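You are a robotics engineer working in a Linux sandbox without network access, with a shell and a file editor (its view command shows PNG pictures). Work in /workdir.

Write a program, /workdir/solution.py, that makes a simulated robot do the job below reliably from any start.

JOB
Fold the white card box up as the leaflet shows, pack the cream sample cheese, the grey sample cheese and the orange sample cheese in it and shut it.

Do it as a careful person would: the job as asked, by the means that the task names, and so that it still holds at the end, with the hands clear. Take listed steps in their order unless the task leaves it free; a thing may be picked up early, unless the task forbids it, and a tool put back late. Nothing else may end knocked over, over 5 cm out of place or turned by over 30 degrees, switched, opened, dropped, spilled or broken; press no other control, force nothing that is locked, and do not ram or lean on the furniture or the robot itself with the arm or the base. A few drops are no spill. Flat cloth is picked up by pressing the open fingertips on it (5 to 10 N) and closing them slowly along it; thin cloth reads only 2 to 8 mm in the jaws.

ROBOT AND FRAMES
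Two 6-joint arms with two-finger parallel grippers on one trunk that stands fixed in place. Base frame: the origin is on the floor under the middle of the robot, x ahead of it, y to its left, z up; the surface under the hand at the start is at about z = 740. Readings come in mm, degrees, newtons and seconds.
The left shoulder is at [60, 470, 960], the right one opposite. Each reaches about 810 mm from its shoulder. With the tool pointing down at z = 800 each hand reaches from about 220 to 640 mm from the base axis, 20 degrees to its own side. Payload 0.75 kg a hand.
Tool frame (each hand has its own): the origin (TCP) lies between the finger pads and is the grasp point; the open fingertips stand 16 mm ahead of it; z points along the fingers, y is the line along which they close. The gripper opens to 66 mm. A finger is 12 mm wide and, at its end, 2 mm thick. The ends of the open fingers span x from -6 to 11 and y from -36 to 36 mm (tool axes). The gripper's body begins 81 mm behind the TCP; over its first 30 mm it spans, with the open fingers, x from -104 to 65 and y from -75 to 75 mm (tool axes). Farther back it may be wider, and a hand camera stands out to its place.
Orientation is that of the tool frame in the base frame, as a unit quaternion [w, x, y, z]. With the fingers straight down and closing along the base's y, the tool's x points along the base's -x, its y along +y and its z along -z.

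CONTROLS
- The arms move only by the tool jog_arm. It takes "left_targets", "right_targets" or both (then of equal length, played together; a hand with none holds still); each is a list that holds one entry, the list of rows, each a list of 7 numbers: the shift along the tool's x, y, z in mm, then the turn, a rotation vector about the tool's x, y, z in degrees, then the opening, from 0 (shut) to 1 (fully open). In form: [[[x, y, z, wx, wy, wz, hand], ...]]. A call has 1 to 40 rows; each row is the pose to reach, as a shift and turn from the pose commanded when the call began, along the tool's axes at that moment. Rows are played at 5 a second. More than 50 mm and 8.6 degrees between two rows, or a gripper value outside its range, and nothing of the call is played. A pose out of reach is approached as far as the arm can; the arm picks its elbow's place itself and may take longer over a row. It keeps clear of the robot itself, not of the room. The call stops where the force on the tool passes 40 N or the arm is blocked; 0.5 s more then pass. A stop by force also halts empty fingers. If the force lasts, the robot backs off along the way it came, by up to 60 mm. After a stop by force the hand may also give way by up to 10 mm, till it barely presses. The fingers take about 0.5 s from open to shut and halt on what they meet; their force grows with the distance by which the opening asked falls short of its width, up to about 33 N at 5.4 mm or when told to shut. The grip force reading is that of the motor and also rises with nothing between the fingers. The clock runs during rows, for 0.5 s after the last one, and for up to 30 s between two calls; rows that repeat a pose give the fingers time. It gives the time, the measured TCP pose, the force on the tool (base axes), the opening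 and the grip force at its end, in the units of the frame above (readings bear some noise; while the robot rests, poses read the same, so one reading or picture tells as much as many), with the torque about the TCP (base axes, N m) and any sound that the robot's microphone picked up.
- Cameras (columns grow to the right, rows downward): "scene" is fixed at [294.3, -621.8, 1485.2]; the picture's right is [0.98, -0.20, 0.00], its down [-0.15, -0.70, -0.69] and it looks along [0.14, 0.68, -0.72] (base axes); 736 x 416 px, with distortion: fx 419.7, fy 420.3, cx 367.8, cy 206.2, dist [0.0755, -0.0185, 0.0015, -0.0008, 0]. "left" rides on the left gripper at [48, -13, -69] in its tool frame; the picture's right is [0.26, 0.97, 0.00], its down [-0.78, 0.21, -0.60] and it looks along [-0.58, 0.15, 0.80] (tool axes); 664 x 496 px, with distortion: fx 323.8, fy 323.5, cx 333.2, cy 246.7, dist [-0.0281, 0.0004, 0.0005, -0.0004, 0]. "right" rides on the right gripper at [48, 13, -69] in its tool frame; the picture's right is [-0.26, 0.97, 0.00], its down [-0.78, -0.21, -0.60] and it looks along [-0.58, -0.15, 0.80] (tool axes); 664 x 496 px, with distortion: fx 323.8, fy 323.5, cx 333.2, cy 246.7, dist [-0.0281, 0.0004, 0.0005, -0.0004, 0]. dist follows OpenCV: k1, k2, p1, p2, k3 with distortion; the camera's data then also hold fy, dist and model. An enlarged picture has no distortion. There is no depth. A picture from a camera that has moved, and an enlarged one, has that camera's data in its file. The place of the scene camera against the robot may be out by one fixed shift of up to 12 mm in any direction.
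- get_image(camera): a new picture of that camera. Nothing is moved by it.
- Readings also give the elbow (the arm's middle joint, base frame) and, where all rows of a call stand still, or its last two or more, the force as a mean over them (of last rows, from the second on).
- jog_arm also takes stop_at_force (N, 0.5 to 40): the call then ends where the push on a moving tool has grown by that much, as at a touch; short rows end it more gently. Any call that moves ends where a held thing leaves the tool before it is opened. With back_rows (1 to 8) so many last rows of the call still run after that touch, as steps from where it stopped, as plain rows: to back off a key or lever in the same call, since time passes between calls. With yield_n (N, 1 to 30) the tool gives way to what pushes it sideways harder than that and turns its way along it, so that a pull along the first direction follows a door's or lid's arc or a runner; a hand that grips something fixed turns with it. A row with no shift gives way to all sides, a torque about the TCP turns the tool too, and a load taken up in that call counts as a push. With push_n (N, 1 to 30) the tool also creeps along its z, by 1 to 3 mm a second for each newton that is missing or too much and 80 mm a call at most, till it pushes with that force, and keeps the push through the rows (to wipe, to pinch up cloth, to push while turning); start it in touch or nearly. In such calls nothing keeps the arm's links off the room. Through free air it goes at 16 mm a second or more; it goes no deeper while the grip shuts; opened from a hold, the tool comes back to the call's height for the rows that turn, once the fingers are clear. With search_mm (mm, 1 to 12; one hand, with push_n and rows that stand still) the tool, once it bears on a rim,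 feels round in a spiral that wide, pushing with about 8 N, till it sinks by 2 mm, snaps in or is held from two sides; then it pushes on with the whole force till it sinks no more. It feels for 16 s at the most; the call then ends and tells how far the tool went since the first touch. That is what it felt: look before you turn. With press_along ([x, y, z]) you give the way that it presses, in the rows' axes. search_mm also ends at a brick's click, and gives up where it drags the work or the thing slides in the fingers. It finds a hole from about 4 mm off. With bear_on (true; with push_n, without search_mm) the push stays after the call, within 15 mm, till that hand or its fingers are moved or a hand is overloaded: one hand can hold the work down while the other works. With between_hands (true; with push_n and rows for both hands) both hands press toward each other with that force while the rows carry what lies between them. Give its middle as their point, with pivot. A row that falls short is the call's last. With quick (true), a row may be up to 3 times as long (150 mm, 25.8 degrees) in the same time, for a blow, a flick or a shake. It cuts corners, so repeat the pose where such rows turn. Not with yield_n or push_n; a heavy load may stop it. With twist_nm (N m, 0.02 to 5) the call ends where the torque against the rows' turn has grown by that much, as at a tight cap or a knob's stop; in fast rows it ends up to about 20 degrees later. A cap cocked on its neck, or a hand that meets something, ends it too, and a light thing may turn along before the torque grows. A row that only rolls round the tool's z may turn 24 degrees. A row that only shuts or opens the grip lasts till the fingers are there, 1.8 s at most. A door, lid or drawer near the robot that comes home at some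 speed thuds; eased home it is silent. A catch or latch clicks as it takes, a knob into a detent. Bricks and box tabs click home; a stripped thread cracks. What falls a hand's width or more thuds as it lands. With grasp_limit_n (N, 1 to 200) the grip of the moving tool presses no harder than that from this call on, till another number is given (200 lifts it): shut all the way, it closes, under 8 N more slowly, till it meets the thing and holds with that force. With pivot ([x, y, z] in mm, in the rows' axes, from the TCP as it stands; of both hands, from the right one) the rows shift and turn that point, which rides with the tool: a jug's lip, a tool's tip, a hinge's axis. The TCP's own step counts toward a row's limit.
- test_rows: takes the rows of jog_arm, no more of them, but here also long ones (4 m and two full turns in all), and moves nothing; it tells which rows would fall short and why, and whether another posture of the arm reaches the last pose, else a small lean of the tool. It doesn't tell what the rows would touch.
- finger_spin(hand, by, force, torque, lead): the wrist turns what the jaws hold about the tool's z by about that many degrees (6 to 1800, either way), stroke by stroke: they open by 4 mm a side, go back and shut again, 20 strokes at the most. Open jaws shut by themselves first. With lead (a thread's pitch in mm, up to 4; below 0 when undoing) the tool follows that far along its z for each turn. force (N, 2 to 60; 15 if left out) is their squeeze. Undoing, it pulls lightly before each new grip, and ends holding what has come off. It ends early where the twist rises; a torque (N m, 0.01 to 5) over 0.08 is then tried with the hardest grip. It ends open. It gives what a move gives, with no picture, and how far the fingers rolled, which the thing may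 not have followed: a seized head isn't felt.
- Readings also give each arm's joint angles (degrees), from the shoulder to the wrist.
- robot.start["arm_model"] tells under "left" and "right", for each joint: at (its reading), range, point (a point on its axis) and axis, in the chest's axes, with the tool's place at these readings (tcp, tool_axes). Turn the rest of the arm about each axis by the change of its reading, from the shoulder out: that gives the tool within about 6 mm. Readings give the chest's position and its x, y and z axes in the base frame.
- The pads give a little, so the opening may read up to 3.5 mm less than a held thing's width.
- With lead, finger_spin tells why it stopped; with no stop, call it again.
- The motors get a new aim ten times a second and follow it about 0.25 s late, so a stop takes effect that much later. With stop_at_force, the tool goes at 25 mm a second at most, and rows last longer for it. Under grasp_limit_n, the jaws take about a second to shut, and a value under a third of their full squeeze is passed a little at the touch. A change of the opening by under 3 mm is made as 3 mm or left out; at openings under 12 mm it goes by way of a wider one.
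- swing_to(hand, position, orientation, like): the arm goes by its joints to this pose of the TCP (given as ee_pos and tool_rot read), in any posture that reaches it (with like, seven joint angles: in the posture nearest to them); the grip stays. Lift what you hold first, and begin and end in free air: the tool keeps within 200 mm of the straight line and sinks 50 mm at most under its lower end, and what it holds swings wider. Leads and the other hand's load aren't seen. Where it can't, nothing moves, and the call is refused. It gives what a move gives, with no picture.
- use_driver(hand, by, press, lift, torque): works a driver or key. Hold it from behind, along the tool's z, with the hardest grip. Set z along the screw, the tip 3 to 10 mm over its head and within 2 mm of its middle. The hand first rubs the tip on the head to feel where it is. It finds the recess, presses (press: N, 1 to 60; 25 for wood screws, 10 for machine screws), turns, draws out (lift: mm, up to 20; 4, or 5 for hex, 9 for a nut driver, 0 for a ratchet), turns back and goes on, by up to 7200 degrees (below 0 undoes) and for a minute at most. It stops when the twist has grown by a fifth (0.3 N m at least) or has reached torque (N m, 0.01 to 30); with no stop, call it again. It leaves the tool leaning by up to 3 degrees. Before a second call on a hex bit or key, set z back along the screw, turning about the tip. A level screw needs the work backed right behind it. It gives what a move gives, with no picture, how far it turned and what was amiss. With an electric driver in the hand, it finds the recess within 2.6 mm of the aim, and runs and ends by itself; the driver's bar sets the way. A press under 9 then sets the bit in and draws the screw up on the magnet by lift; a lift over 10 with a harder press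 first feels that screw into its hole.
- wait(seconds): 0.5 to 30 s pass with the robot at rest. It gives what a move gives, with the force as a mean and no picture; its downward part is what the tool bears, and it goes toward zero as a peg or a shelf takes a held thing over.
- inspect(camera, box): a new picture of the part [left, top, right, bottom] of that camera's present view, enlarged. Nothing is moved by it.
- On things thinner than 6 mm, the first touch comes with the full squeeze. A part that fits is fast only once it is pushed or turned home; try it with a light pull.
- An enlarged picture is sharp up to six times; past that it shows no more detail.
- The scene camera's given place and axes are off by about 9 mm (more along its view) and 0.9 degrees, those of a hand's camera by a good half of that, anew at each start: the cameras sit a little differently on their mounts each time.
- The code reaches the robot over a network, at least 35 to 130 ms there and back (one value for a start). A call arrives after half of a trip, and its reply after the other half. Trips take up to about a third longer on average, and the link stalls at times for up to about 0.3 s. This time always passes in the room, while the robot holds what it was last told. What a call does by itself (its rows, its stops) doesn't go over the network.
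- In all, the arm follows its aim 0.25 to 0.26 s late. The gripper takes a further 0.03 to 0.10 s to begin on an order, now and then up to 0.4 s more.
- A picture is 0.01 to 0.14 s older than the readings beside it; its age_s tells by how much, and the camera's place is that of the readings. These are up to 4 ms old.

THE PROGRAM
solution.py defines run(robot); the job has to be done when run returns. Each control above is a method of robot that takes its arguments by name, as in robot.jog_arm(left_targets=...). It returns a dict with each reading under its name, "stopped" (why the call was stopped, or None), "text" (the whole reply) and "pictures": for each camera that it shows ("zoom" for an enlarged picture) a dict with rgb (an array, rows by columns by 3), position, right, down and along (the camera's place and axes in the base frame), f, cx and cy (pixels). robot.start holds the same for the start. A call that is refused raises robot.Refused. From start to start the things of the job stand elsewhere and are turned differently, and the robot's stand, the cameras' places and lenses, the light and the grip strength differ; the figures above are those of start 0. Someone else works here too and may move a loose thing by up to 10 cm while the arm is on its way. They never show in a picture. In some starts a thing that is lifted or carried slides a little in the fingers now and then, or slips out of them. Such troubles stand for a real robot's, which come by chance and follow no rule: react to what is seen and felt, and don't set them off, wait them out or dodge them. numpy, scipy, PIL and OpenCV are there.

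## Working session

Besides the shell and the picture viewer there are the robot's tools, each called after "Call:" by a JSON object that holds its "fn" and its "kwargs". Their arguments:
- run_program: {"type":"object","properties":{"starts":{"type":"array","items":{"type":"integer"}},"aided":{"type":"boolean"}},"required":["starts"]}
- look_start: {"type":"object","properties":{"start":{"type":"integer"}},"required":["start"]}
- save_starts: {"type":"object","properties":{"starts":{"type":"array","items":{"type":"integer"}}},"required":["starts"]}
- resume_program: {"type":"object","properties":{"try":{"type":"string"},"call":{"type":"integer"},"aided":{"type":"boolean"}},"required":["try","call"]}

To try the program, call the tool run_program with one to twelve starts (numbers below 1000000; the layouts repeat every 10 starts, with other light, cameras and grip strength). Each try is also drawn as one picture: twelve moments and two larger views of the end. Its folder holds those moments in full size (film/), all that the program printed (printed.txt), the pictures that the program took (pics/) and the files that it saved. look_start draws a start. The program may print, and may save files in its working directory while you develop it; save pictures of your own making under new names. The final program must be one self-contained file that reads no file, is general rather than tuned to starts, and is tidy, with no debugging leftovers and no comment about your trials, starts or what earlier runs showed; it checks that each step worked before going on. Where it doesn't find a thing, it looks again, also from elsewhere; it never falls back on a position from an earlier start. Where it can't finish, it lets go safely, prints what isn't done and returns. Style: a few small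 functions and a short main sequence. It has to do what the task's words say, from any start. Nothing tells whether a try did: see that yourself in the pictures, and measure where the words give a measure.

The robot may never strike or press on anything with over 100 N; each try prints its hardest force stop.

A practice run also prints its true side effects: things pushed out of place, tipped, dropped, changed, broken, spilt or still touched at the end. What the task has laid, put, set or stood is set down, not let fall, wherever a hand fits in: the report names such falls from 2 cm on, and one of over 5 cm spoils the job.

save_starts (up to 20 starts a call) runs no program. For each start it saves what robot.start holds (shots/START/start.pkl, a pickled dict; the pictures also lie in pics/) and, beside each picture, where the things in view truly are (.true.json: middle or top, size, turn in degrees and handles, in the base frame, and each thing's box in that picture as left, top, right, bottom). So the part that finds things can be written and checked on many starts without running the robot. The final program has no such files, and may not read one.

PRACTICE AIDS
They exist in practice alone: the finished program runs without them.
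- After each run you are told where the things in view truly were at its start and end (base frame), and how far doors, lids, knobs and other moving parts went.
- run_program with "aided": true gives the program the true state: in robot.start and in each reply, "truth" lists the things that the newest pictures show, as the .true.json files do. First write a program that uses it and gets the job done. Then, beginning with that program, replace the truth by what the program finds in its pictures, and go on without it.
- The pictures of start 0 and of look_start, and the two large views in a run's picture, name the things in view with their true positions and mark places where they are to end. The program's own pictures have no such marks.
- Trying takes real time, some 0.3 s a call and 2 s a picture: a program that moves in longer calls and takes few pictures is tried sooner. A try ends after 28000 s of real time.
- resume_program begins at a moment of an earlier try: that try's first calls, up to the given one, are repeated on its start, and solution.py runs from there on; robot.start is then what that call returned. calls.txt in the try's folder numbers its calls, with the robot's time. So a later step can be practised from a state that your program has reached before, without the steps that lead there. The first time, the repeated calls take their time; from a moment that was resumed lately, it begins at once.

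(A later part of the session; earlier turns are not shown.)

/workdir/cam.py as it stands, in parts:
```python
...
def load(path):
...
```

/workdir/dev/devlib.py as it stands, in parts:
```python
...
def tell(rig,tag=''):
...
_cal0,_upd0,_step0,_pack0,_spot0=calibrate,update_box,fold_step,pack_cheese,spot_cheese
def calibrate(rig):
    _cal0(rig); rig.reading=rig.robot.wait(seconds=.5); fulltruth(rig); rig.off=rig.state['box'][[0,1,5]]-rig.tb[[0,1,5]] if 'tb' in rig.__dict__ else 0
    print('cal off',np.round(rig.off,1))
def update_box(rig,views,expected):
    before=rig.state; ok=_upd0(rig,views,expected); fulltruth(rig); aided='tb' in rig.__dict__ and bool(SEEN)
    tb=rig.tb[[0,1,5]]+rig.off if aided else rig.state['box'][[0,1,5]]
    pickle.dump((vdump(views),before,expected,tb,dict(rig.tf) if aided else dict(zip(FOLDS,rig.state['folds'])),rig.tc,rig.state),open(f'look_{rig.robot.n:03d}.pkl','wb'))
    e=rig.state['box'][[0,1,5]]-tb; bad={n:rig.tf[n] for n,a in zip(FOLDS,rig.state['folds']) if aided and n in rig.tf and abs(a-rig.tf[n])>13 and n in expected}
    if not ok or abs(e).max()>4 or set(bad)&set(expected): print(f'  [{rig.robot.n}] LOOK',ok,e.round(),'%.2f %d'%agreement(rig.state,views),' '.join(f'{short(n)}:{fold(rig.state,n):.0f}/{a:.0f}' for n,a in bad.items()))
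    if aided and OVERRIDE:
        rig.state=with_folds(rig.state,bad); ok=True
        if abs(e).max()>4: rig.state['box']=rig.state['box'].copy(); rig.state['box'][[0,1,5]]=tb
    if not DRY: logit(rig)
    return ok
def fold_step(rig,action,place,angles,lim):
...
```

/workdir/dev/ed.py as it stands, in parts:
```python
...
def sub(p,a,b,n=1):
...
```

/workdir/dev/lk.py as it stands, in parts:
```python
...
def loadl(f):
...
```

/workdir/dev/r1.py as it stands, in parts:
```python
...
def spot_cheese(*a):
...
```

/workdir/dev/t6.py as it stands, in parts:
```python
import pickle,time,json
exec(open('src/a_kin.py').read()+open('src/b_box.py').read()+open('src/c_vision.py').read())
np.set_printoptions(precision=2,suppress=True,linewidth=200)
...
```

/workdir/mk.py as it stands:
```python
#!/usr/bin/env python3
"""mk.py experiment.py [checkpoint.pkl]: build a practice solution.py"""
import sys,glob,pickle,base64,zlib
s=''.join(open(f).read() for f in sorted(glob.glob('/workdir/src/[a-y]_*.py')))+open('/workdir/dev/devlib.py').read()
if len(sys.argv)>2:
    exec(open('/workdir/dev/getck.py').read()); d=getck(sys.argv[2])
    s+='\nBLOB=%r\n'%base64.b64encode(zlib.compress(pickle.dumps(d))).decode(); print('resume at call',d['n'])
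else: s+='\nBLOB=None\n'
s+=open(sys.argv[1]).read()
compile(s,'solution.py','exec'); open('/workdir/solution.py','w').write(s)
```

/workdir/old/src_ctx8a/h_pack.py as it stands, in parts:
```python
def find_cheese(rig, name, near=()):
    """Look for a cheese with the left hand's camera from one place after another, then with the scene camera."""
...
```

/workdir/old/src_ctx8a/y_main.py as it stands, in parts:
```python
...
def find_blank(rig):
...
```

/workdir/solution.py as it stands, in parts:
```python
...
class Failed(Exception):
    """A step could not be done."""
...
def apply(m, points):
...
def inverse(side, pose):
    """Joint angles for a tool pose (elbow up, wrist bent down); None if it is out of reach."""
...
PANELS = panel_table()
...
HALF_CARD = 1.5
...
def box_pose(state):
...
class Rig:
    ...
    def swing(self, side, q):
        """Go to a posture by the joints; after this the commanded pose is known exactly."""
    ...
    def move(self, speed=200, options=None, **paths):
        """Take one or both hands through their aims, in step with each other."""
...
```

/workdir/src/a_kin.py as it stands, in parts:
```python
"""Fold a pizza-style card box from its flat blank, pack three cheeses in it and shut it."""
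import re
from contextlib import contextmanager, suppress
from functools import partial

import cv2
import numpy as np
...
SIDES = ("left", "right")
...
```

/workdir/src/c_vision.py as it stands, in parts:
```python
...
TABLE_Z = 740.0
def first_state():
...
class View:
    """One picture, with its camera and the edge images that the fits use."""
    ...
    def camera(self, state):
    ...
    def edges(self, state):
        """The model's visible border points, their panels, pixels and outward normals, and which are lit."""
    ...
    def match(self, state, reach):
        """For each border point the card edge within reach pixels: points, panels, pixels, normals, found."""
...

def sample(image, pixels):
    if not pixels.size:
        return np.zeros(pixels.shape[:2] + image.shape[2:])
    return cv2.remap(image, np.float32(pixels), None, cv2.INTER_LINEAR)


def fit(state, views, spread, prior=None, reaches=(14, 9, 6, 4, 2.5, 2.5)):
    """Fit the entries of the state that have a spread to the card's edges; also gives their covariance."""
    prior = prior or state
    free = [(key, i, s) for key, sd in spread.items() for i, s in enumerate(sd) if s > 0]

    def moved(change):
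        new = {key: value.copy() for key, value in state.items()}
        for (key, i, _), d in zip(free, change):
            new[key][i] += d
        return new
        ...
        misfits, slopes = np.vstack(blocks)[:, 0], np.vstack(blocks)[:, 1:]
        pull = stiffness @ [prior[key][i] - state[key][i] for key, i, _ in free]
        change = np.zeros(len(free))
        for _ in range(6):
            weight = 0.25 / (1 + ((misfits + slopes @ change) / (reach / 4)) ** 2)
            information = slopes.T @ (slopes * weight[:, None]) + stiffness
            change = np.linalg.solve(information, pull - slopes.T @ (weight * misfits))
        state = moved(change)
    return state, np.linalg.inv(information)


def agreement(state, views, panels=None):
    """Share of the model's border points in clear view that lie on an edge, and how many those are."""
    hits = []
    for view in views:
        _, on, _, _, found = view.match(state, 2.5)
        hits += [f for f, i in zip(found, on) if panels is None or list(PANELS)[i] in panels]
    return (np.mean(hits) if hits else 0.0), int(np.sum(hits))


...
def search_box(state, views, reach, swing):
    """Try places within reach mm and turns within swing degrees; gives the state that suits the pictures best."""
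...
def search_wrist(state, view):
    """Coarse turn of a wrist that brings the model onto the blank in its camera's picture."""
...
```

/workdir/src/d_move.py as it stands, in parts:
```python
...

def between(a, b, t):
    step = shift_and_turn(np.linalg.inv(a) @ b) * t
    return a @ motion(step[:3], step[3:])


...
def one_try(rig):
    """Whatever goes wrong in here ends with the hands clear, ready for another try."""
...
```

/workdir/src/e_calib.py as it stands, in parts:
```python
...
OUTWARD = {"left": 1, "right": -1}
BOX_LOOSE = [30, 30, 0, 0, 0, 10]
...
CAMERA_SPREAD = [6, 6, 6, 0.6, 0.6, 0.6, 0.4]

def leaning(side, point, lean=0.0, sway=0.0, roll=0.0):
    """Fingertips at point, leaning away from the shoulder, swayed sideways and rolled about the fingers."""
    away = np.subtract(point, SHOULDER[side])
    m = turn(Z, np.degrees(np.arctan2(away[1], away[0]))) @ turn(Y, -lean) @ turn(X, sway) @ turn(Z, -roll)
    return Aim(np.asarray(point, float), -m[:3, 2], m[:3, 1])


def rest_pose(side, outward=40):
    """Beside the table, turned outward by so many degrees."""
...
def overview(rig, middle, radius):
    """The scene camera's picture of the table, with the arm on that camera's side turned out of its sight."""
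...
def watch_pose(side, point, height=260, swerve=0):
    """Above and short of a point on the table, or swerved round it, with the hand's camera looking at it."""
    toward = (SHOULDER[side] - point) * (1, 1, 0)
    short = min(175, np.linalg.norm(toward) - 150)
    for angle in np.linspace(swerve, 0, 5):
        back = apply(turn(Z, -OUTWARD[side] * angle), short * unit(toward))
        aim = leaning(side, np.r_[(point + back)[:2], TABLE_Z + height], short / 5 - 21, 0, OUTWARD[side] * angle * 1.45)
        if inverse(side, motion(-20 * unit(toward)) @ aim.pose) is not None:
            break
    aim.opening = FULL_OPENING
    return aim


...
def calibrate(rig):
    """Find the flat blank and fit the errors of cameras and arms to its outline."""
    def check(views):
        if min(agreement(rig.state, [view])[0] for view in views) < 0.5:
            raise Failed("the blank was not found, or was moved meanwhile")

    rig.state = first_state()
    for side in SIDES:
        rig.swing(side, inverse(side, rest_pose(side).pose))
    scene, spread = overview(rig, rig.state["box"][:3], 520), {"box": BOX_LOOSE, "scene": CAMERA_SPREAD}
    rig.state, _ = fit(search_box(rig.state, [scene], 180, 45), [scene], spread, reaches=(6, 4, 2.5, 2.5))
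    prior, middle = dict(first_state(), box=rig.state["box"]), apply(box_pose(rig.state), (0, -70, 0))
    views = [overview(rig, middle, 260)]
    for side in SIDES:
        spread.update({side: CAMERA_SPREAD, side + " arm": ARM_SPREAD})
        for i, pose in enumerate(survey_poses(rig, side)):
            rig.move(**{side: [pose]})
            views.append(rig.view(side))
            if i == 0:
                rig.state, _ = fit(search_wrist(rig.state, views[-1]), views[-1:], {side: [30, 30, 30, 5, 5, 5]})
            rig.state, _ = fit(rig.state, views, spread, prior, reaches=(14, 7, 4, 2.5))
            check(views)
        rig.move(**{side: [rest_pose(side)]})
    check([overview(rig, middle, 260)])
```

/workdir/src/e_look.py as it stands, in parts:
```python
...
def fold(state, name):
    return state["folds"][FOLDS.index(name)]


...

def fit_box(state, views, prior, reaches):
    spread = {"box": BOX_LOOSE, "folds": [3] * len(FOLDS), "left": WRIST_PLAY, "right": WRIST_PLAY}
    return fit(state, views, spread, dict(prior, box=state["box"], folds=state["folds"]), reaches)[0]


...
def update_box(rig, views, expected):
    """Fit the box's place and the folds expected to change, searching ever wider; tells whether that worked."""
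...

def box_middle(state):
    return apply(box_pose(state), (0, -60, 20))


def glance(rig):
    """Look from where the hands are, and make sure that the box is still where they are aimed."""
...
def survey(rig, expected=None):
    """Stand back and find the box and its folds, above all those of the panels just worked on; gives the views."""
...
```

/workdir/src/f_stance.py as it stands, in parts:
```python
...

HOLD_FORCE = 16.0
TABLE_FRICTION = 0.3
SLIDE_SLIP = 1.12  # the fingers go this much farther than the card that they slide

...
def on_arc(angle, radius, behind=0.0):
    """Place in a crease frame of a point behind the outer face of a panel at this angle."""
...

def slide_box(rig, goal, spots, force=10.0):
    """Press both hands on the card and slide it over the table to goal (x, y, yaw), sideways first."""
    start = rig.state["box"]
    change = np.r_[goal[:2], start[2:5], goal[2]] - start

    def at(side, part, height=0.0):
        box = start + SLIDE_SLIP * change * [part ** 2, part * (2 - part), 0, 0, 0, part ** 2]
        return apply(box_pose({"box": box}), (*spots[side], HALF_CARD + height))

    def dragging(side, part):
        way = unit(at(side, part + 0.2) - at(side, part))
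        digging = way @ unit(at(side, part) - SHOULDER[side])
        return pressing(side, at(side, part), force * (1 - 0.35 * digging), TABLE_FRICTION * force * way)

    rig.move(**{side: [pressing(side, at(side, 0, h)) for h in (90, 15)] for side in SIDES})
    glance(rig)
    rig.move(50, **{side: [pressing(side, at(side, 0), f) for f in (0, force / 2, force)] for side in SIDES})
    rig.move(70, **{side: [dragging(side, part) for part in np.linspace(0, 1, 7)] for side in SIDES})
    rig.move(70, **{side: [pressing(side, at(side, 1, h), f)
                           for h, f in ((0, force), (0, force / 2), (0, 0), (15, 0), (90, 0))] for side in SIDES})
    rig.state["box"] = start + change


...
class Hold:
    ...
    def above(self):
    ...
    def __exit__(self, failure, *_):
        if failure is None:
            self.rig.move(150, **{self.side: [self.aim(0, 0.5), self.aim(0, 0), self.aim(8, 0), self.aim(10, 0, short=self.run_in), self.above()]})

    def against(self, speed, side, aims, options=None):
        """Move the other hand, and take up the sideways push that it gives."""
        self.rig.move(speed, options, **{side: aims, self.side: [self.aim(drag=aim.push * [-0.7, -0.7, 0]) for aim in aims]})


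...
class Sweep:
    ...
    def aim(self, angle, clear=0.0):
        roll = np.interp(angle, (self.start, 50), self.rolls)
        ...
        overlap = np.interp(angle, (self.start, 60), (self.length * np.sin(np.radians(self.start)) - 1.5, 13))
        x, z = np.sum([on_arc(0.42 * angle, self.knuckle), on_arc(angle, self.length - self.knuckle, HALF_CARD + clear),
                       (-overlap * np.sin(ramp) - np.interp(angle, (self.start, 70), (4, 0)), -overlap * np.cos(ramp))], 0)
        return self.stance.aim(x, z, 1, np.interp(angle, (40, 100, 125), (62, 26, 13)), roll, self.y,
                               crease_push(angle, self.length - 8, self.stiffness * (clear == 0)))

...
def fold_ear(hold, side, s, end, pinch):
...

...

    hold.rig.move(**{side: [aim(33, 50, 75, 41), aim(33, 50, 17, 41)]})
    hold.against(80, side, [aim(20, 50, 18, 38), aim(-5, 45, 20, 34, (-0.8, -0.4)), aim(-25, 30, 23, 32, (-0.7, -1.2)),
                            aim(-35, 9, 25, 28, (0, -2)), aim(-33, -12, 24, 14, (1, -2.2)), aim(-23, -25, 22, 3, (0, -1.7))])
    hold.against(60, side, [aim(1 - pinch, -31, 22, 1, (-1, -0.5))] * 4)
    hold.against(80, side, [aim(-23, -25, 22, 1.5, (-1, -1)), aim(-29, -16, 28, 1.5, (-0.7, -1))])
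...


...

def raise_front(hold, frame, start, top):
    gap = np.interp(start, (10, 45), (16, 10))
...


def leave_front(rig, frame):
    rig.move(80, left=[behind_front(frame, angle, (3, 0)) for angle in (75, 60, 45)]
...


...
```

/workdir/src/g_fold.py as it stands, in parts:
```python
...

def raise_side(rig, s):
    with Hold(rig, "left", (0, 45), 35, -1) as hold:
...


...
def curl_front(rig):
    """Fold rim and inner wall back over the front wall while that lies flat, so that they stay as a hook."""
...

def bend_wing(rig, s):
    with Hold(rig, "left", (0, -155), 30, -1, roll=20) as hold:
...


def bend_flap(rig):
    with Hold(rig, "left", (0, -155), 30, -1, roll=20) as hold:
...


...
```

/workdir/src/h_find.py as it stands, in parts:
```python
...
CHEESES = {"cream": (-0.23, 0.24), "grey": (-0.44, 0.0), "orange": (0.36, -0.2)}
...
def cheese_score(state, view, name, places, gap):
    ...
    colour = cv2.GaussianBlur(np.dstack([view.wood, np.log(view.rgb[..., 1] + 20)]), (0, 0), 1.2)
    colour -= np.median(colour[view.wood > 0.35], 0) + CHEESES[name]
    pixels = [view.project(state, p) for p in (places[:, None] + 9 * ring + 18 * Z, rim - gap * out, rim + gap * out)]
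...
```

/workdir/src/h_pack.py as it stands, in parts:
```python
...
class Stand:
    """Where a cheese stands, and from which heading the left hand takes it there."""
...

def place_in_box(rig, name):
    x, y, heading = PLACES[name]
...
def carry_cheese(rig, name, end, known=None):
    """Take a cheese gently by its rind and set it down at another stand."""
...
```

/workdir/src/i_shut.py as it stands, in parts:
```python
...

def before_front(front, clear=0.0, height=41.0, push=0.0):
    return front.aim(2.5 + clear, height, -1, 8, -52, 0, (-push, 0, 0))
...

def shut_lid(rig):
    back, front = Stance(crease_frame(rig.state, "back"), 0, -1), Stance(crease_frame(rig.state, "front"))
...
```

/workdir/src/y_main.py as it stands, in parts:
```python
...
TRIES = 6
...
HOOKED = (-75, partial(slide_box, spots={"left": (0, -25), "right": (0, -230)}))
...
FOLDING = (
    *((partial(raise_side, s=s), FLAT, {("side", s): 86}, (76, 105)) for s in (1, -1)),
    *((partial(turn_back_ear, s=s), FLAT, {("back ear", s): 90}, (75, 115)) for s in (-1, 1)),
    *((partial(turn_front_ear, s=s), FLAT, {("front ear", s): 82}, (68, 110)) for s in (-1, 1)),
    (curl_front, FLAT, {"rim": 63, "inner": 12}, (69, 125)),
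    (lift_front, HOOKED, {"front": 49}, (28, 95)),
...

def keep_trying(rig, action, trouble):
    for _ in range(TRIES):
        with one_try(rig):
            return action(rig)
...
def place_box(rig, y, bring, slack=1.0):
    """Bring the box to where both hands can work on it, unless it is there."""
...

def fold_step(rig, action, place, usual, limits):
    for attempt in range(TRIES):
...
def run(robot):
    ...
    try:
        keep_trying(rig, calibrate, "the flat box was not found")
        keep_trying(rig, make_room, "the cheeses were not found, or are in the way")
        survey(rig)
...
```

```bash
cd /workdir && sed -i 's/(curl_front, FLAT,/(curl_front, HOOKED,/' src/y_main.py && sed -n 310,316p runs/069_start31/calls.txt && cat > dev/r2.py <<'EOF'
def main(rig):
    print(rig.state['box'],rig.state['folds'])
    with one_try(rig):
        place_box(rig,*HOOKED,0.7); tell(rig,'placed')
        curl_front(rig); tell(rig,'curled')
    survey(rig,FOLDING[6][2]); print(fold(rig.state,'rim'),fold(rig.state,'inner'))
    for step in FOLDING[7:9]: fold_step(rig,*step)
EOF
./mk.py dev/r2.py 69s31:313
```

```text
310 680.0 s inspect
311 683.8 s jog_arm
312 684.6 s swing_to
313 685.4 s swing_to
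314 692.9 s jog_arm
315 693.0 s inspect
316 693.1 s get_image
resume at call 313
```

Call:
{"fn": "resume_program", "kwargs": {"try": "069_start31", "call": 313, "aided": true}}

```text
start 31: the program ran to its end; ended at 981 s after 142 calls; force stops 0; side effects: none; picture: runs/070_start31/film.png
truly, at the start (base frame, mm): white card box middle [393.0, -31.0, 741.0], turned 175.0 degrees; cream sample cheese middle [346.0, 221.0, 759.0], turned -56.0 degrees; white card box inside top [393.0, -32.0, 743.0], turned 175.0 degrees; grey sample cheese middle [591.0, 218.0, 758.0], turned 105.0 degrees; orange sample cheese middle [614.0, 326.0, 757.0], turned -135.0 degrees; white card box right side middle [292.0, -22.0, 741.0], turned to -0.0 degrees (shut 90.0, open 0.0); white card box back wall middle [384.0, -137.0, 741.0], turned to -0.0 degrees (shut 90.0, open 0.0); white card box right back ear middle [284.0, -127.0, 741.0], turned to 0.0 degrees (shut 90.0, open 0.0); white card box front wall middle [402.0, 75.0, 741.0], turned to -0.0 degrees (shut 90.0, open 0.0); white card box right front ear middle [302.0, 85.0, 741.0], turned to -0.0 degrees (shut 90.0, open 0.0); white card box left side middle [494.0, -39.0, 741.0], turned to -0.0 degrees (shut 90.0, open 0.0); white card box wall top middle [405.0, 103.0, 741.0], turned to -0.0 degrees (shut 90.0, open 0.0); white card box left back ear middle [485.0, -145.0, 741.0], turned to 0.0 degrees (shut 90.0, open 0.0); white card box inner wall middle [407.0, 130.0, 741.0], turned to 0.0 degrees (shut 90.0, open 0.0); white card box left front ear middle [503.0, 68.0, 741.0], turned to -0.0 degrees (shut 90.0, open 0.0); white card box lid middle [376.0, -237.0, 741.0], turned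 to 0.0 degrees (shut 90.0, open 0.0)
truly, at the end (base frame, mm): white card box middle [410.0, -71.0, 741.0], turned 180.0 degrees; cream sample cheese middle [346.0, 221.0, 759.0], turned -56.0 degrees; white card box inside top [410.0, -73.0, 743.0], turned 180.0 degrees; grey sample cheese middle [591.0, 218.0, 758.0], turned 105.0 degrees; orange sample cheese middle [614.0, 326.0, 757.0], turned -135.0 degrees; white card box wall top middle [410.0, 7.0, 791.0], turned to 89.4 degrees (shut 90.0, open 0.0); white card box front wall middle [410.0, 11.0, 766.0], turned to 89.4 degrees (shut 90.0, open 0.0); white card box inner wall middle [410.0, 4.0, 766.0], turned to 89.8 degrees (shut 90.0, open 0.0); white card box left front ear middle [458.0, 7.0, 766.0], turned to 89.6 degrees (shut 90.0, open 0.0); white card box right side middle [333.0, -71.0, 766.0], turned to 89.2 degrees (shut 90.0, open 0.0); white card box left side middle [487.0, -71.0, 766.0], turned to 89.2 degrees (shut 90.0, open 0.0); white card box right back ear middle [360.0, -149.0, 766.0], turned to 89.3 degrees (shut 90.0, open 0.0); white card box left back ear middle [459.0, -150.0, 766.0], turned to 89.3 degrees (shut 90.0, open 0.0); white card box lid flap middle [408.0, -375.0, 742.0], turned to 0.3 degrees (shut 90.0, open 0.0); white card box back wall middle [409.0, -177.0, 741.0], turned to 0.0 degrees (shut 90.0, open 0.0); white card box right lid wing middle [318.0, -281.0, 742.0], turned to 0.2 degrees (shut 90.0, open 0.0)
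truly, parts that move: white card box right side turns from 90 (shut) to 0 (open) degrees: -0 at the start, -0 to 146.2 on the way, 89.2 at the end; white card box back wall turns from 90 (shut) to 0 (open) degrees: -0 at the start, -0.7 to 2.7 on the way, 0 at the end; white card box right back ear turns from 90 (shut) to 0 (open) degrees: 0 at the start, -27.9 to 172 on the way, 89.3 at the end; white card box front wall turns from 90 (shut) to 0 (open) degrees: -0 at the start, -0.2 to 92.2 on the way, 89.4 at the end; white card box right front ear turns from 90 (shut) to 0 (open) degrees: -0 at the start, -27.9 to 157.6 on the way, 89.6 at the end; white card box left side turns from 90 (shut) to 0 (open) degrees: -0 at the start, -0 to 143.4 on the way, 89.2 at the end; white card box wall top turns from 90 (shut) to 0 (open) degrees: -0 at the start, -0 to 113.8 on the way, 89.4 at the end; white card box left back ear turns from 90 (shut) to 0 (open) degrees: 0 at the start, -20.4 to 172 on the way, 89.3 at the end
[395.58 -89.   741.5    0.     0.    -6.22] [ 0.   52.6   2.95  0.    0.    0.   86.14 83.74 90.14  0.   86.5  83.42 89.16  0.  ]
[367] placed t=778 408,-73,1 be-=89 s-=85 be+=89 s+=86 fe-=72 fe+=67 inner=10 rim=43
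[379] curled t=810 407,-72,0 fe-=78 fe+=78 rim=66 |l -2,2,-0 F13 w26 |r -1,-1,-0 F12 w8
58.93032838295871 20.460067360310028
[422] 409,-70,0 front=47/47; [455] 411,-71,-0 front=88/89 rim=93/89 inner=90/90;
```

```bash
cd /workdir && cat > dev/t54.py <<'EOF'
exec(open('/workdir/dev/load.py').read())
for r in sorted(glob.glob('runs/06[149]_start*')):
    f=open(r+'/log.pkl','rb'); last={}; out=[]
    while 1:
        try: n,v=pickle.load(f)
        except EOFError: break
        R=pickle.loads(v)['reading']
        for t in R.get('truth') or []:
            if 'cheese' in t['name'] or t['name']=='white card box':
                k=t['name'].split()[0]; c=np.array(t['centre'])
                if k in last:
                    d=np.linalg.norm(c-last[k][1]); held=40<R['left_gripper_width']<60 and np.linalg.norm(np.array(R['left_ee_pos'])-c)<40
                    low=min(R[h+'_ee_pos'][2] for h in SIDES)
                    if d>18 and not held and (k!='white' or low>790): out.append(f"{k} {last[k][0]}->{n} {last[k][1][:2].round().astype(int).tolist()}->{c[:2].round().astype(int).tolist()} z{low:.0f}")
                last[k]=(n,c)
    if out: print(r[5:],' ; '.join(out)[:420])
EOF
python3 dev/t54.py | grep -v "^$" | sed 's/white/box/g' | cut -c1-330
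```

```text
061_start14 box 447->448 [415, -70]->[405, 38] z791
061_start16 box 369->371 [411, -76]->[409, 64] z1019
061_start18 orange 562->564 [464, 221]->[387, 219] z768
061_start2 box 356->357 [406, -72]->[396, 37] z790
061_start3 box 351->352 [406, -72]->[396, 36] z791
061_start7 box 375->377 [384, -44]->[408, -42] z854 ; box 377->380 [408, -42]->[400, 15] z990
064_start21 box 434->435 [412, -71]->[406, 33] z790 ; cream 615->617 [347, 213]->[353, 156] z823
064_start22 box 357->358 [405, -72]->[392, 38] z790
064_start23 grey 554->555 [470, 232]->[428, 31] z830 ; grey 556->557 [425, 34]->[424, 65] z766
064_start24 box 387->388 [409, -69]->[404, 38] z791
064_start29 box 386->387 [406, -70]->[402, 35] z791 ; grey 565->567 [405, 250]->[392, 236] z827
069_start33 box 364->365 [406, -72]->[398, 36] z790
069_start36 box 399->400 [404, -71]->[402, 35] z791 ; cream 556->558 [378, 280]->[375, 253] z823 ; cream 558->560 [375, 253]->[369, 182] z822
069_start37 box 359->360 [405, -72]->[399, 37] z790
069_start39 box 425->426 [407, -72]->[403, 35] z791
```

```bash
cd /workdir && python3 - <<'EOF'
exec(open('dev/ed.py').read())
f='src/e_calib.py'
sub(f,'''def calibrate(rig):
    """Find the flat blank and fit the errors of cameras and arms to its outline."""
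    def check(views):
        if min(agreement(rig.state, [view])[0] for view in views) < 0.5:
            raise Failed("the blank was not found, or was moved meanwhile")

    rig.state = first_state()
    for side in SIDES:
        rig.swing(side, inverse(side, rest_pose(side).pose))
    scene, spread = overview(rig, rig.state["box"][:3], 520), {"box": BOX_LOOSE, "scene": CAMERA_SPREAD}
    rig.state, _ = fit(search_box(rig.state, [scene], 180, 45), [scene], spread, reaches=(6, 4, 2.5, 2.5))
    prior, middle = dict(first_state(), box=rig.state["box"]), apply(box_pose(rig.state), (0, -70, 0))
    views = [overview(rig, middle, 260)]
''','''def find_blank(rig, camera):
    """Search the table for the flat blank, first with this camera."""
    rig.state, reach = first_state(), 180
    for side in SIDES:
        rig.swing(side, inverse(side, rest_pose(side).pose))
    if camera in SIDES:
        rig.move(**{camera: [watch_pose(camera, box_middle(rig.state), 330)]})
        rig.state, reach = search_box(rig.state, [rig.view(camera)], reach, 45), 60
        rig.move(**{camera: [rest_pose(camera)]})
    views = [overview(rig, rig.state["box"][:3], 520)]
    rig.state = fit(search_box(rig.state, views, reach, reach // 4), views,
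                    {"box": BOX_LOOSE, "scene": CAMERA_SPREAD}, reaches=(6, 4, 2.5, 2.5))


def calibrate(rig, camera):
    """Fit the errors of cameras and arms to the outline of the flat blank."""
    def check(views):
        if min(agreement(rig.state, [view])[0] for view in views) < 0.5:
            raise Failed("the blank was not found, or was moved meanwhile")

    find_blank(rig, camera)
    prior, middle = dict(first_state(), box=rig.state["box"]), apply(box_pose(rig.state), (0, -70, 0))
    views, spread = [overview(rig, middle, 260)], {"box": BOX_LOOSE, "scene": CAMERA_SPREAD}
''')
sub(f,'rig.state, _ = fit(search_wrist','rig.state = fit(search_wrist')
sub(f,'rig.state, _ = fit(rig.state, views','rig.state = fit(rig.state, views')
sub(f,'''        aim = leaning(side, np.r_[(point + back)[:2], TABLE_Z + height], short / 5 - 21, 0, OUTWARD[side] * angle * 1.45)
''','''        place = np.r_[(point + back)[:2], TABLE_Z + height]
        aim = leaning(side, place, short / 5 - 21, 0, OUTWARD[side] * angle * 1.45)
''')
sub(f,'''def leaning(''','''def box_middle(state):
    return apply(box_pose(state), (0, -60, 20))


def leaning(''')
f='src/e_look.py'
sub(f,'''def box_middle(state):
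    return apply(box_pose(state), (0, -60, 20))


''','')
sub(f,'folds=state["folds"]), reaches)[0]','folds=state["folds"]), reaches)')
f='src/c_vision.py'
sub(f,'''to the card's edges; also gives their covariance."""''','''to the card's edges."""''')
sub(f,'return state, np.linalg.inv(information)','return state')
sub(f,'def fit(state, views, spread, prior=None, reaches=(14, 9, 6, 4, 2.5, 2.5)):','def fit(state, views, spread, prior=None, reaches=(14, 9, 6, 4, 2.5, 2.5)):')
sub(f,'''def agreement(state, views, panels=None):
    """Share of the model's border points in clear view that lie on an edge, and how many those are."""
    hits = []
    for view in views:
        _, on, _, _, found = view.match(state, 2.5)
        hits += [f for f, i in zip(found, on) if panels is None or list(PANELS)[i] in panels]
    return (np.mean(hits) if hits else 0.0), int(np.sum(hits))
''','''def agreement(state, views):
    """Share of the model's border points in clear view that lie on an edge, and how many those are."""
    hits = np.concatenate([view.match(state, 2.5)[-1] for view in views])
    return hits.sum() / max(len(hits), 1), hits.sum()
''')
f='src/f_stance.py'
sub(f,'''def slide_box(rig, goal, spots, force=10.0):
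    """Press both hands on the card and slide it over the table to goal (x, y, yaw), sideways first."""
    start = rig.state["box"]
''','''def slide_box(rig, goal, spots):
    """Press both hands on the card and slide it over the table to goal (x, y, yaw), sideways first."""
    start, force = rig.state["box"], SLIDE_FORCE
''')
sub(f,'HOLD_FORCE = 16.0\n','HOLD_FORCE = 16.0\nSLIDE_FORCE = 10.0\n')
sub(f,'''            self.rig.move(150, **{self.side: [self.aim(0, 0.5), self.aim(0, 0), self.aim(8, 0), self.aim(10, 0, short=self.run_in), self.above()]})
''','''            ease_off = [self.aim(0, 0.5), self.aim(0, 0), self.aim(8, 0), self.aim(10, 0, short=self.run_in)]
            self.rig.move(150, **{self.side: ease_off + [self.above()]})
''')
sub(f,'''    def against(self, speed, side, aims, options=None):
        """Move the other hand, and take up the sideways push that it gives."""
        self.rig.move(speed, options, **{side: aims, self.side: [self.aim(drag=aim.push * [-0.7, -0.7, 0]) for aim in aims]})
''','''    def against(self, speed, side, aims):
        """Move the other hand, and take up the sideways push that it gives."""
        self.rig.move(speed, **{side: aims, self.side: [self.aim(drag=aim.push * [-0.7, -0.7, 0]) for aim in aims]})
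''')
sub(f,'''        x, z = np.sum([on_arc(0.42 * angle, self.knuckle), on_arc(angle, self.length - self.knuckle, HALF_CARD + clear),
                       (-overlap * np.sin(ramp) - np.interp(angle, (self.start, 70), (4, 0)), -overlap * np.cos(ramp))], 0)
''','''        edge = np.add(on_arc(0.42 * angle, self.knuckle), on_arc(angle, self.length - self.knuckle, HALF_CARD + clear))
        x, z = edge - (overlap * np.sin(ramp) + np.interp(angle, (self.start, 70), (4, 0)), overlap * np.cos(ramp))
''')
sub(f,'''aim(-25, 30, 23, 32, (-0.7, -1.2)),
                            aim(-35, 9, 25, 28, (0, -2)), aim(-33, -12, 24, 14, (1, -2.2)), aim(-23, -25, 22, 3, (0, -1.7))])''','''aim(-25, 30, 23, 32, (-0.7, -1.2)),
                            aim(-35, 9, 25, 28, (0, -2)), aim(-33, -12, 24, 14, (1, -2.2)),
                            aim(-23, -25, 22, 3, (0, -1.7))])''')
f='src/y_main.py'
sub(f,'''def keep_trying(rig, action, trouble):
    for _ in range(TRIES):
        with one_try(rig):''','''def keep_trying(rig, actions, trouble):
    """Try one action after the other until one gets through."""
    for action in actions:
        with one_try(rig):''')
sub(f,'''        keep_trying(rig, calibrate, "the flat box was not found")
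        keep_trying(rig, make_room, "the cheeses''','''        keep_trying(rig, [partial(calibrate, camera=camera) for camera in ("scene", *SIDES) * 2], "no box was found")
        keep_trying(rig, [make_room] * TRIES, "the cheeses''')
sub('dev/devlib.py','''def calibrate(rig):
    _cal0(rig);''','''def calibrate(rig,camera='scene'):
    _cal0(rig,camera);''')
EOF
cat > asm.py <<'EOF'
#!/usr/bin/env python3
"""assemble the final solution.py"""
import glob,re
parts=[open(f).read().strip('\n') for f in sorted(glob.glob('/workdir/src/[a-y]_*.py'))]
s=re.sub(r'\n{4,}','\n\n\n','\n\n\n'.join(parts))+'\n'
compile(s,'solution.py','exec'); open('/workdir/solution.py','w').write(s)
print(len(s.split('\n')),'lines; too long:',[(i+1,len(l)) for i,l in enumerate(s.split('\n')) if len(l)>120])
EOF
chmod +x asm.py; ./asm.py; python3 -m pyflakes solution.py 2>&1 | head; python3 - <<'EOF'
import ast,re
s=open('/workdir/solution.py').read(); t=ast.parse(s)
names=[n.name for n in ast.walk(t) if isinstance(n,(ast.FunctionDef,ast.ClassDef))]+[x.id for n in t.body if isinstance(n,ast.Assign) for tg in n.targets for x in ast.walk(tg) if isinstance(x,ast.Name)]
print('unused',[n for n in names if len(re.findall(r'\b'+n+r'\b',s))<2])
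for n in ast.walk(t):
    if isinstance(n,ast.FunctionDef):
        used={x.id for x in ast.walk(n) if isinstance(x,ast.Name) and isinstance(x.ctx,ast.Load)}
        u=[a.arg for a in n.args.args if a.arg not in used and a.arg!='self']+[x.id for x in ast.walk(n) if isinstance(x,ast.Name) and isinstance(x.ctx,ast.Store) and x.id not in used and x.id!='_']
        if u: print(n.name,u)
print('no doc',[n.name for n in t.body if isinstance(n,ast.FunctionDef) and not ast.get_docstring(n)])
print('long',[(n.name,n.end_lineno-n.lineno) for n in ast.walk(t) if isinstance(n,ast.FunctionDef) and n.end_lineno-n.lineno>22])
EOF
```

```text
1459 lines; too long: []
python3.13: No module named pyflakes
unused ['run', '__enter__', '__exit__']
no doc ['unit', 'unit_rows', 'shift_and_turn', 'apply', 'both_halves', 'box_pose', 'first_state', 'sample', 'between', 'box_middle', 'fold', 'with_folds', 'fit_box', 'raise_front', 'leave_front', 'raise_side', 'turn_back_ear', 'turn_front_ear', 'bend_wing', 'bend_flap', 'place_in_box', 'check_grip', 'before_front', 'shut_lid', 'fold_step', 'run']
long [('panel_table', 23), ('fit', 35), ('pry_up', 24)]
```

```bash
cd /workdir && python3 - <<'EOF'
exec(open('dev/ed.py').read())
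def doc(f,head,text):
    s=open(f).read(); i=s.index(head); j=s.index(':\n',i)+2; open(f,'w').write(s[:j]+f'    """{text}"""\n'+s[j:])
doc('src/e_look.py','def fit_box(','Refine the box, its folds and the play of the wrists, starting from a state.')
doc('src/f_stance.py','def raise_front(','Get a finger behind the front wall and push the wall from one angle up to another.')
doc('src/f_stance.py','def leave_front(','Let the front wall spring back gently, and draw the finger away.')
doc('src/g_fold.py','def raise_side(','Stand a side wall up.')
doc('src/g_fold.py','def bend_wing(','Crease a wing of the lid, so that it stands square and slips inside when the lid comes down.')
doc('src/g_fold.py','def bend_flap(','Crease the flap of the lid, so that it can be tucked in.')
doc('src/h_pack.py','def place_in_box(','Where this cheese belongs.')
doc('src/i_shut.py','def before_front(','A fingertip that backs the front wall from outside.')
doc('src/i_shut.py','def shut_lid(','Bring the lid down with its flap inside, press it home and take the hands away.')
doc('src/y_main.py','def fold_step(','Do a step, look at its panels, and do it again until they stand as they should.')
doc('src/c_vision.py','def sample(','Values of an image at a grid of pixel places.')
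doc('src/d_move.py','def between(','The pose at a share t of the way from a to b.')
sub('src/a_kin.py','''"""Fold a pizza-style card box from its flat blank, pack three cheeses in it and shut it."""''','''"""Fold a pizza-style card box from its flat blank, pack three cheeses in it and shut it.

The box is modelled as hinged panels. Fitting that model to the pictures calibrates the cameras and arms, and then
tells after each step where the box lies and how its panels stand. One hand pins the card while the other folds it.
Lengths are in mm, angles in degrees, forces in N.
"""''')
EOF
./asm.py; cat > dev/t55.py <<'EOF'
exec(open('/workdir/dev/lk.py').read())
vs,st,ex,true,tc,after=loadl(sorted(glob.glob('runs/069_start30/look*'))[-3])
import warnings
for val in (0,128,'wood','noise'):
    def blank(v):
        im=v.lens['rgb']; im=np.random.randint(0,255,im.shape,dtype=np.uint8) if val=='noise' else np.full_like(im,(200,150,90) if val=='wood' else val)
        return View(v.name,dict(v.lens,rgb=im),v.q)
    B=[blank(v) for v in vs]; R=type('R',(),{'state':after})
    print(val,update_box(R,B,{'back':40}),spot_cheese(after,B[:1],'grey',(400,200),60),agreement(fit(search_wrist(after,B[1]),B[1:2],{'left':[30,30,30,5,5,5]}),B[:1]))
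EOF
python3 dev/t55.py 2>&1 | tail; cat > dev/r3.py <<'EOF'
def main(rig):
    calibrate(rig,'left'); print(rig.state['box'])
    find_blank0=rig.state; find_blank(rig,'right'); print(rig.state['box']); rig.state=find_blank0
    places = {name: find_cheese(rig, name) for name in CHEESES}; print(places)
    spots = [np.array([x, y, TABLE_Z]) for x in range(370, 561, 10) for y in (250, 280, 310)]
    for name, place in places.items():
        if place[0] < 570 and place[1] < 225:
            places[name] = max(spots, key=lambda p: min(np.linalg.norm(p - q) for q in places.values()))
            carry_cheese(rig, name, Stand(places[name])); print(name,places[name])
    survey(rig)
EOF
./mk.py dev/r3.py
```

```text
1476 lines; too long: []
Traceback (most recent call last):
  File "/workdir/dev/t55.py", line 9, in <module>
    print(val,update_box(R,B,{'back':40}),spot_cheese(after,B[:1],'grey',(400,200),60),agreement(fit(search_wrist(after,B[1]),B[1:2],{'left':[30,30,30,5,5,5]}),B[:1]))
              ~~~~~~~~~~^^^^^^^^^^^^^^^^^
  File "<string>", line 1580, in update_box
  File "<string>", line 1571, in fulltruth
  File "<string>", line 1481, in truth
AttributeError: type object 'R' has no attribute 'reading'
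```

Call:
{"fn": "run_program", "kwargs": {"starts": [48], "aided": true}}

```text
start 48: the program ran to its end; ended at 169 s after 81 calls; force stops 0; side effects: none; picture: runs/071_start48/film.png
truly, at the start (base frame, mm): white card box middle [337.0, -13.0, 741.0], turned -179.0 degrees; cream sample cheese middle [378.0, 218.0, 759.0], turned 98.0 degrees; white card box inside top [337.0, -14.0, 743.0], turned -179.0 degrees; grey sample cheese middle [610.0, 309.0, 758.0], turned -74.0 degrees; orange sample cheese middle [464.0, 221.0, 757.0], turned 34.0 degrees; white card box left side middle [438.0, -11.0, 741.0], turned to -0.0 degrees (shut 90.0, open 0.0); white card box back wall middle [338.0, -119.0, 741.0], turned to -0.0 degrees (shut 90.0, open 0.0); white card box front wall middle [335.0, 94.0, 741.0], turned to -0.0 degrees (shut 90.0, open 0.0); white card box right side middle [235.0, -14.0, 741.0], turned to -0.0 degrees (shut 90.0, open 0.0); white card box wall top middle [334.0, 122.0, 741.0], turned to -0.0 degrees (shut 90.0, open 0.0); white card box left back ear middle [439.0, -117.0, 741.0], turned to 0.0 degrees (shut 90.0, open 0.0); white card box left front ear middle [436.0, 97.0, 741.0], turned to -0.0 degrees (shut 90.0, open 0.0); white card box right back ear middle [237.0, -120.0, 741.0], turned to 0.0 degrees (shut 90.0, open 0.0); white card box right front ear middle [234.0, 93.0, 741.0], turned to -0.0 degrees (shut 90.0, open 0.0); white card box inner wall middle [334.0, 149.0, 741.0], turned to 0.0 degrees (shut 90.0, open 0.0); white card box lid middle [340.0, -220.0, 741.0], turned to 0.0 degrees (shut 90.0, open 0.0)
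truly, at the end (base frame, mm): white card box middle [337.0, -13.0, 741.0], turned -179.0 degrees; cream sample cheese middle [408.0, 308.0, 759.0], turned 113.0 degrees; white card box inside top [337.0, -14.0, 743.0], turned -179.0 degrees; grey sample cheese middle [610.0, 309.0, 758.0], turned -74.0 degrees; orange sample cheese middle [464.0, 221.0, 757.0], turned 34.0 degrees; white card box right front ear middle [234.0, 93.0, 741.0], turned to -0.0 degrees (shut 90.0, open 0.0); white card box inner wall middle [334.0, 149.0, 741.0], turned to 0.0 degrees (shut 90.0, open 0.0); white card box wall top middle [334.0, 122.0, 741.0], turned to -0.0 degrees (shut 90.0, open 0.0); white card box front wall middle [335.0, 94.0, 741.0], turned to -0.0 degrees (shut 90.0, open 0.0); white card box right side middle [235.0, -14.0, 741.0], turned to -0.0 degrees (shut 90.0, open 0.0); white card box left front ear middle [436.0, 97.0, 741.0], turned to -0.0 degrees (shut 90.0, open 0.0); white card box left side middle [438.0, -11.0, 741.0], turned to -0.0 degrees (shut 90.0, open 0.0); white card box right back ear middle [237.0, -120.0, 741.0], turned to 0.0 degrees (shut 90.0, open 0.0); white card box lid flap middle [342.0, -316.0, 741.0], turned to 0.0 degrees (shut 90.0, open 0.0); white card box back wall middle [338.0, -119.0, 741.0], turned to -0.0 degrees (shut 90.0, open 0.0)
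truly, parts that move: white card box left side turns from 90 (shut) to 0 (open) degrees: -0 at the start, -0 to -0 on the way, -0 at the end; white card box back wall turns from 90 (shut) to 0 (open) degrees: -0 at the start, -0 to -0 on the way, -0 at the end; white card box front wall turns from 90 (shut) to 0 (open) degrees: -0 at the start, -0 to -0 on the way, -0 at the end; white card box right side turns from 90 (shut) to 0 (open) degrees: -0 at the start, -0 to -0 on the way, -0 at the end; white card box wall top turns from 90 (shut) to 0 (open) degrees: -0 at the start, -0 to -0 on the way, -0 at the end; white card box left back ear turns from 90 (shut) to 0 (open) degrees: 0 at the start, 0 to 0 on the way, 0 at the end; white card box left front ear turns from 90 (shut) to 0 (open) degrees: -0 at the start, -0 to -0 on the way, -0 at the end; white card box right back ear turns from 90 (shut) to 0 (open) degrees: 0 at the start, 0 to 0 on the way, 0 at the end
cal off [3.5 2.5 0.4]
[340.5  -10.49 741.5    0.     0.     1.4 ]
[338.77 -21.13 741.5    0.     0.     1.84]
{'cream': array([381., 217., 740.]), 'grey': array([610., 312., 740.]), 'orange': array([466., 225., 740.])}
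cream [410. 310. 740.]
```

```bash
cd /workdir && sed -i 's/print(val,update_box(/print(val,_upd0(/' dev/t55.py && python3 dev/t55.py 2>&1 | tail -12 | cut -c1-200
```

```text
numpy/_core/fromnumeric.py:3860: RuntimeWarning: Mean of empty slice.
  return _methods._mean(a, axis=axis, dtype=dtype,
numpy/_core/_methods.py:136: RuntimeWarning: invalid value encountered in divide
  ret = um.true_divide(
0 False (array([334., 134., 740.]), np.float64(nan)) (np.float64(0.0), np.int64(0))
128 False (array([334., 134., 740.]), np.float64(nan)) (np.float64(0.0), np.int64(0))
wood False (array([422., 263., 740.]), np.float64(6.745340617633917e-09)) (np.float64(0.0), np.int64(0))
noise True (array([400., 253., 740.]), np.float64(0.41885955986041074)) (np.float64(0.8235294117647058), np.int64(336))
```

```bash
cd /workdir && sed -i 's/colour\[view.wood > 0.35\]/colour[view.wood >= min(0.35, view.wood.max())]/' src/h_find.py && ./asm.py && rm -rf old/src_ctx10b && cp -r src old/src_ctx10b && cp solution.py old/solution_v1.py && grep -n "print(\|open(\|truth" solution.py
```

```text
1476 lines; too long: []
583:        print("Hitch:", why)
1472:        print("The box is folded, packed and shut.")
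1475:        print(f"Not done: {', '.join(to_do)} ({why}).")
```

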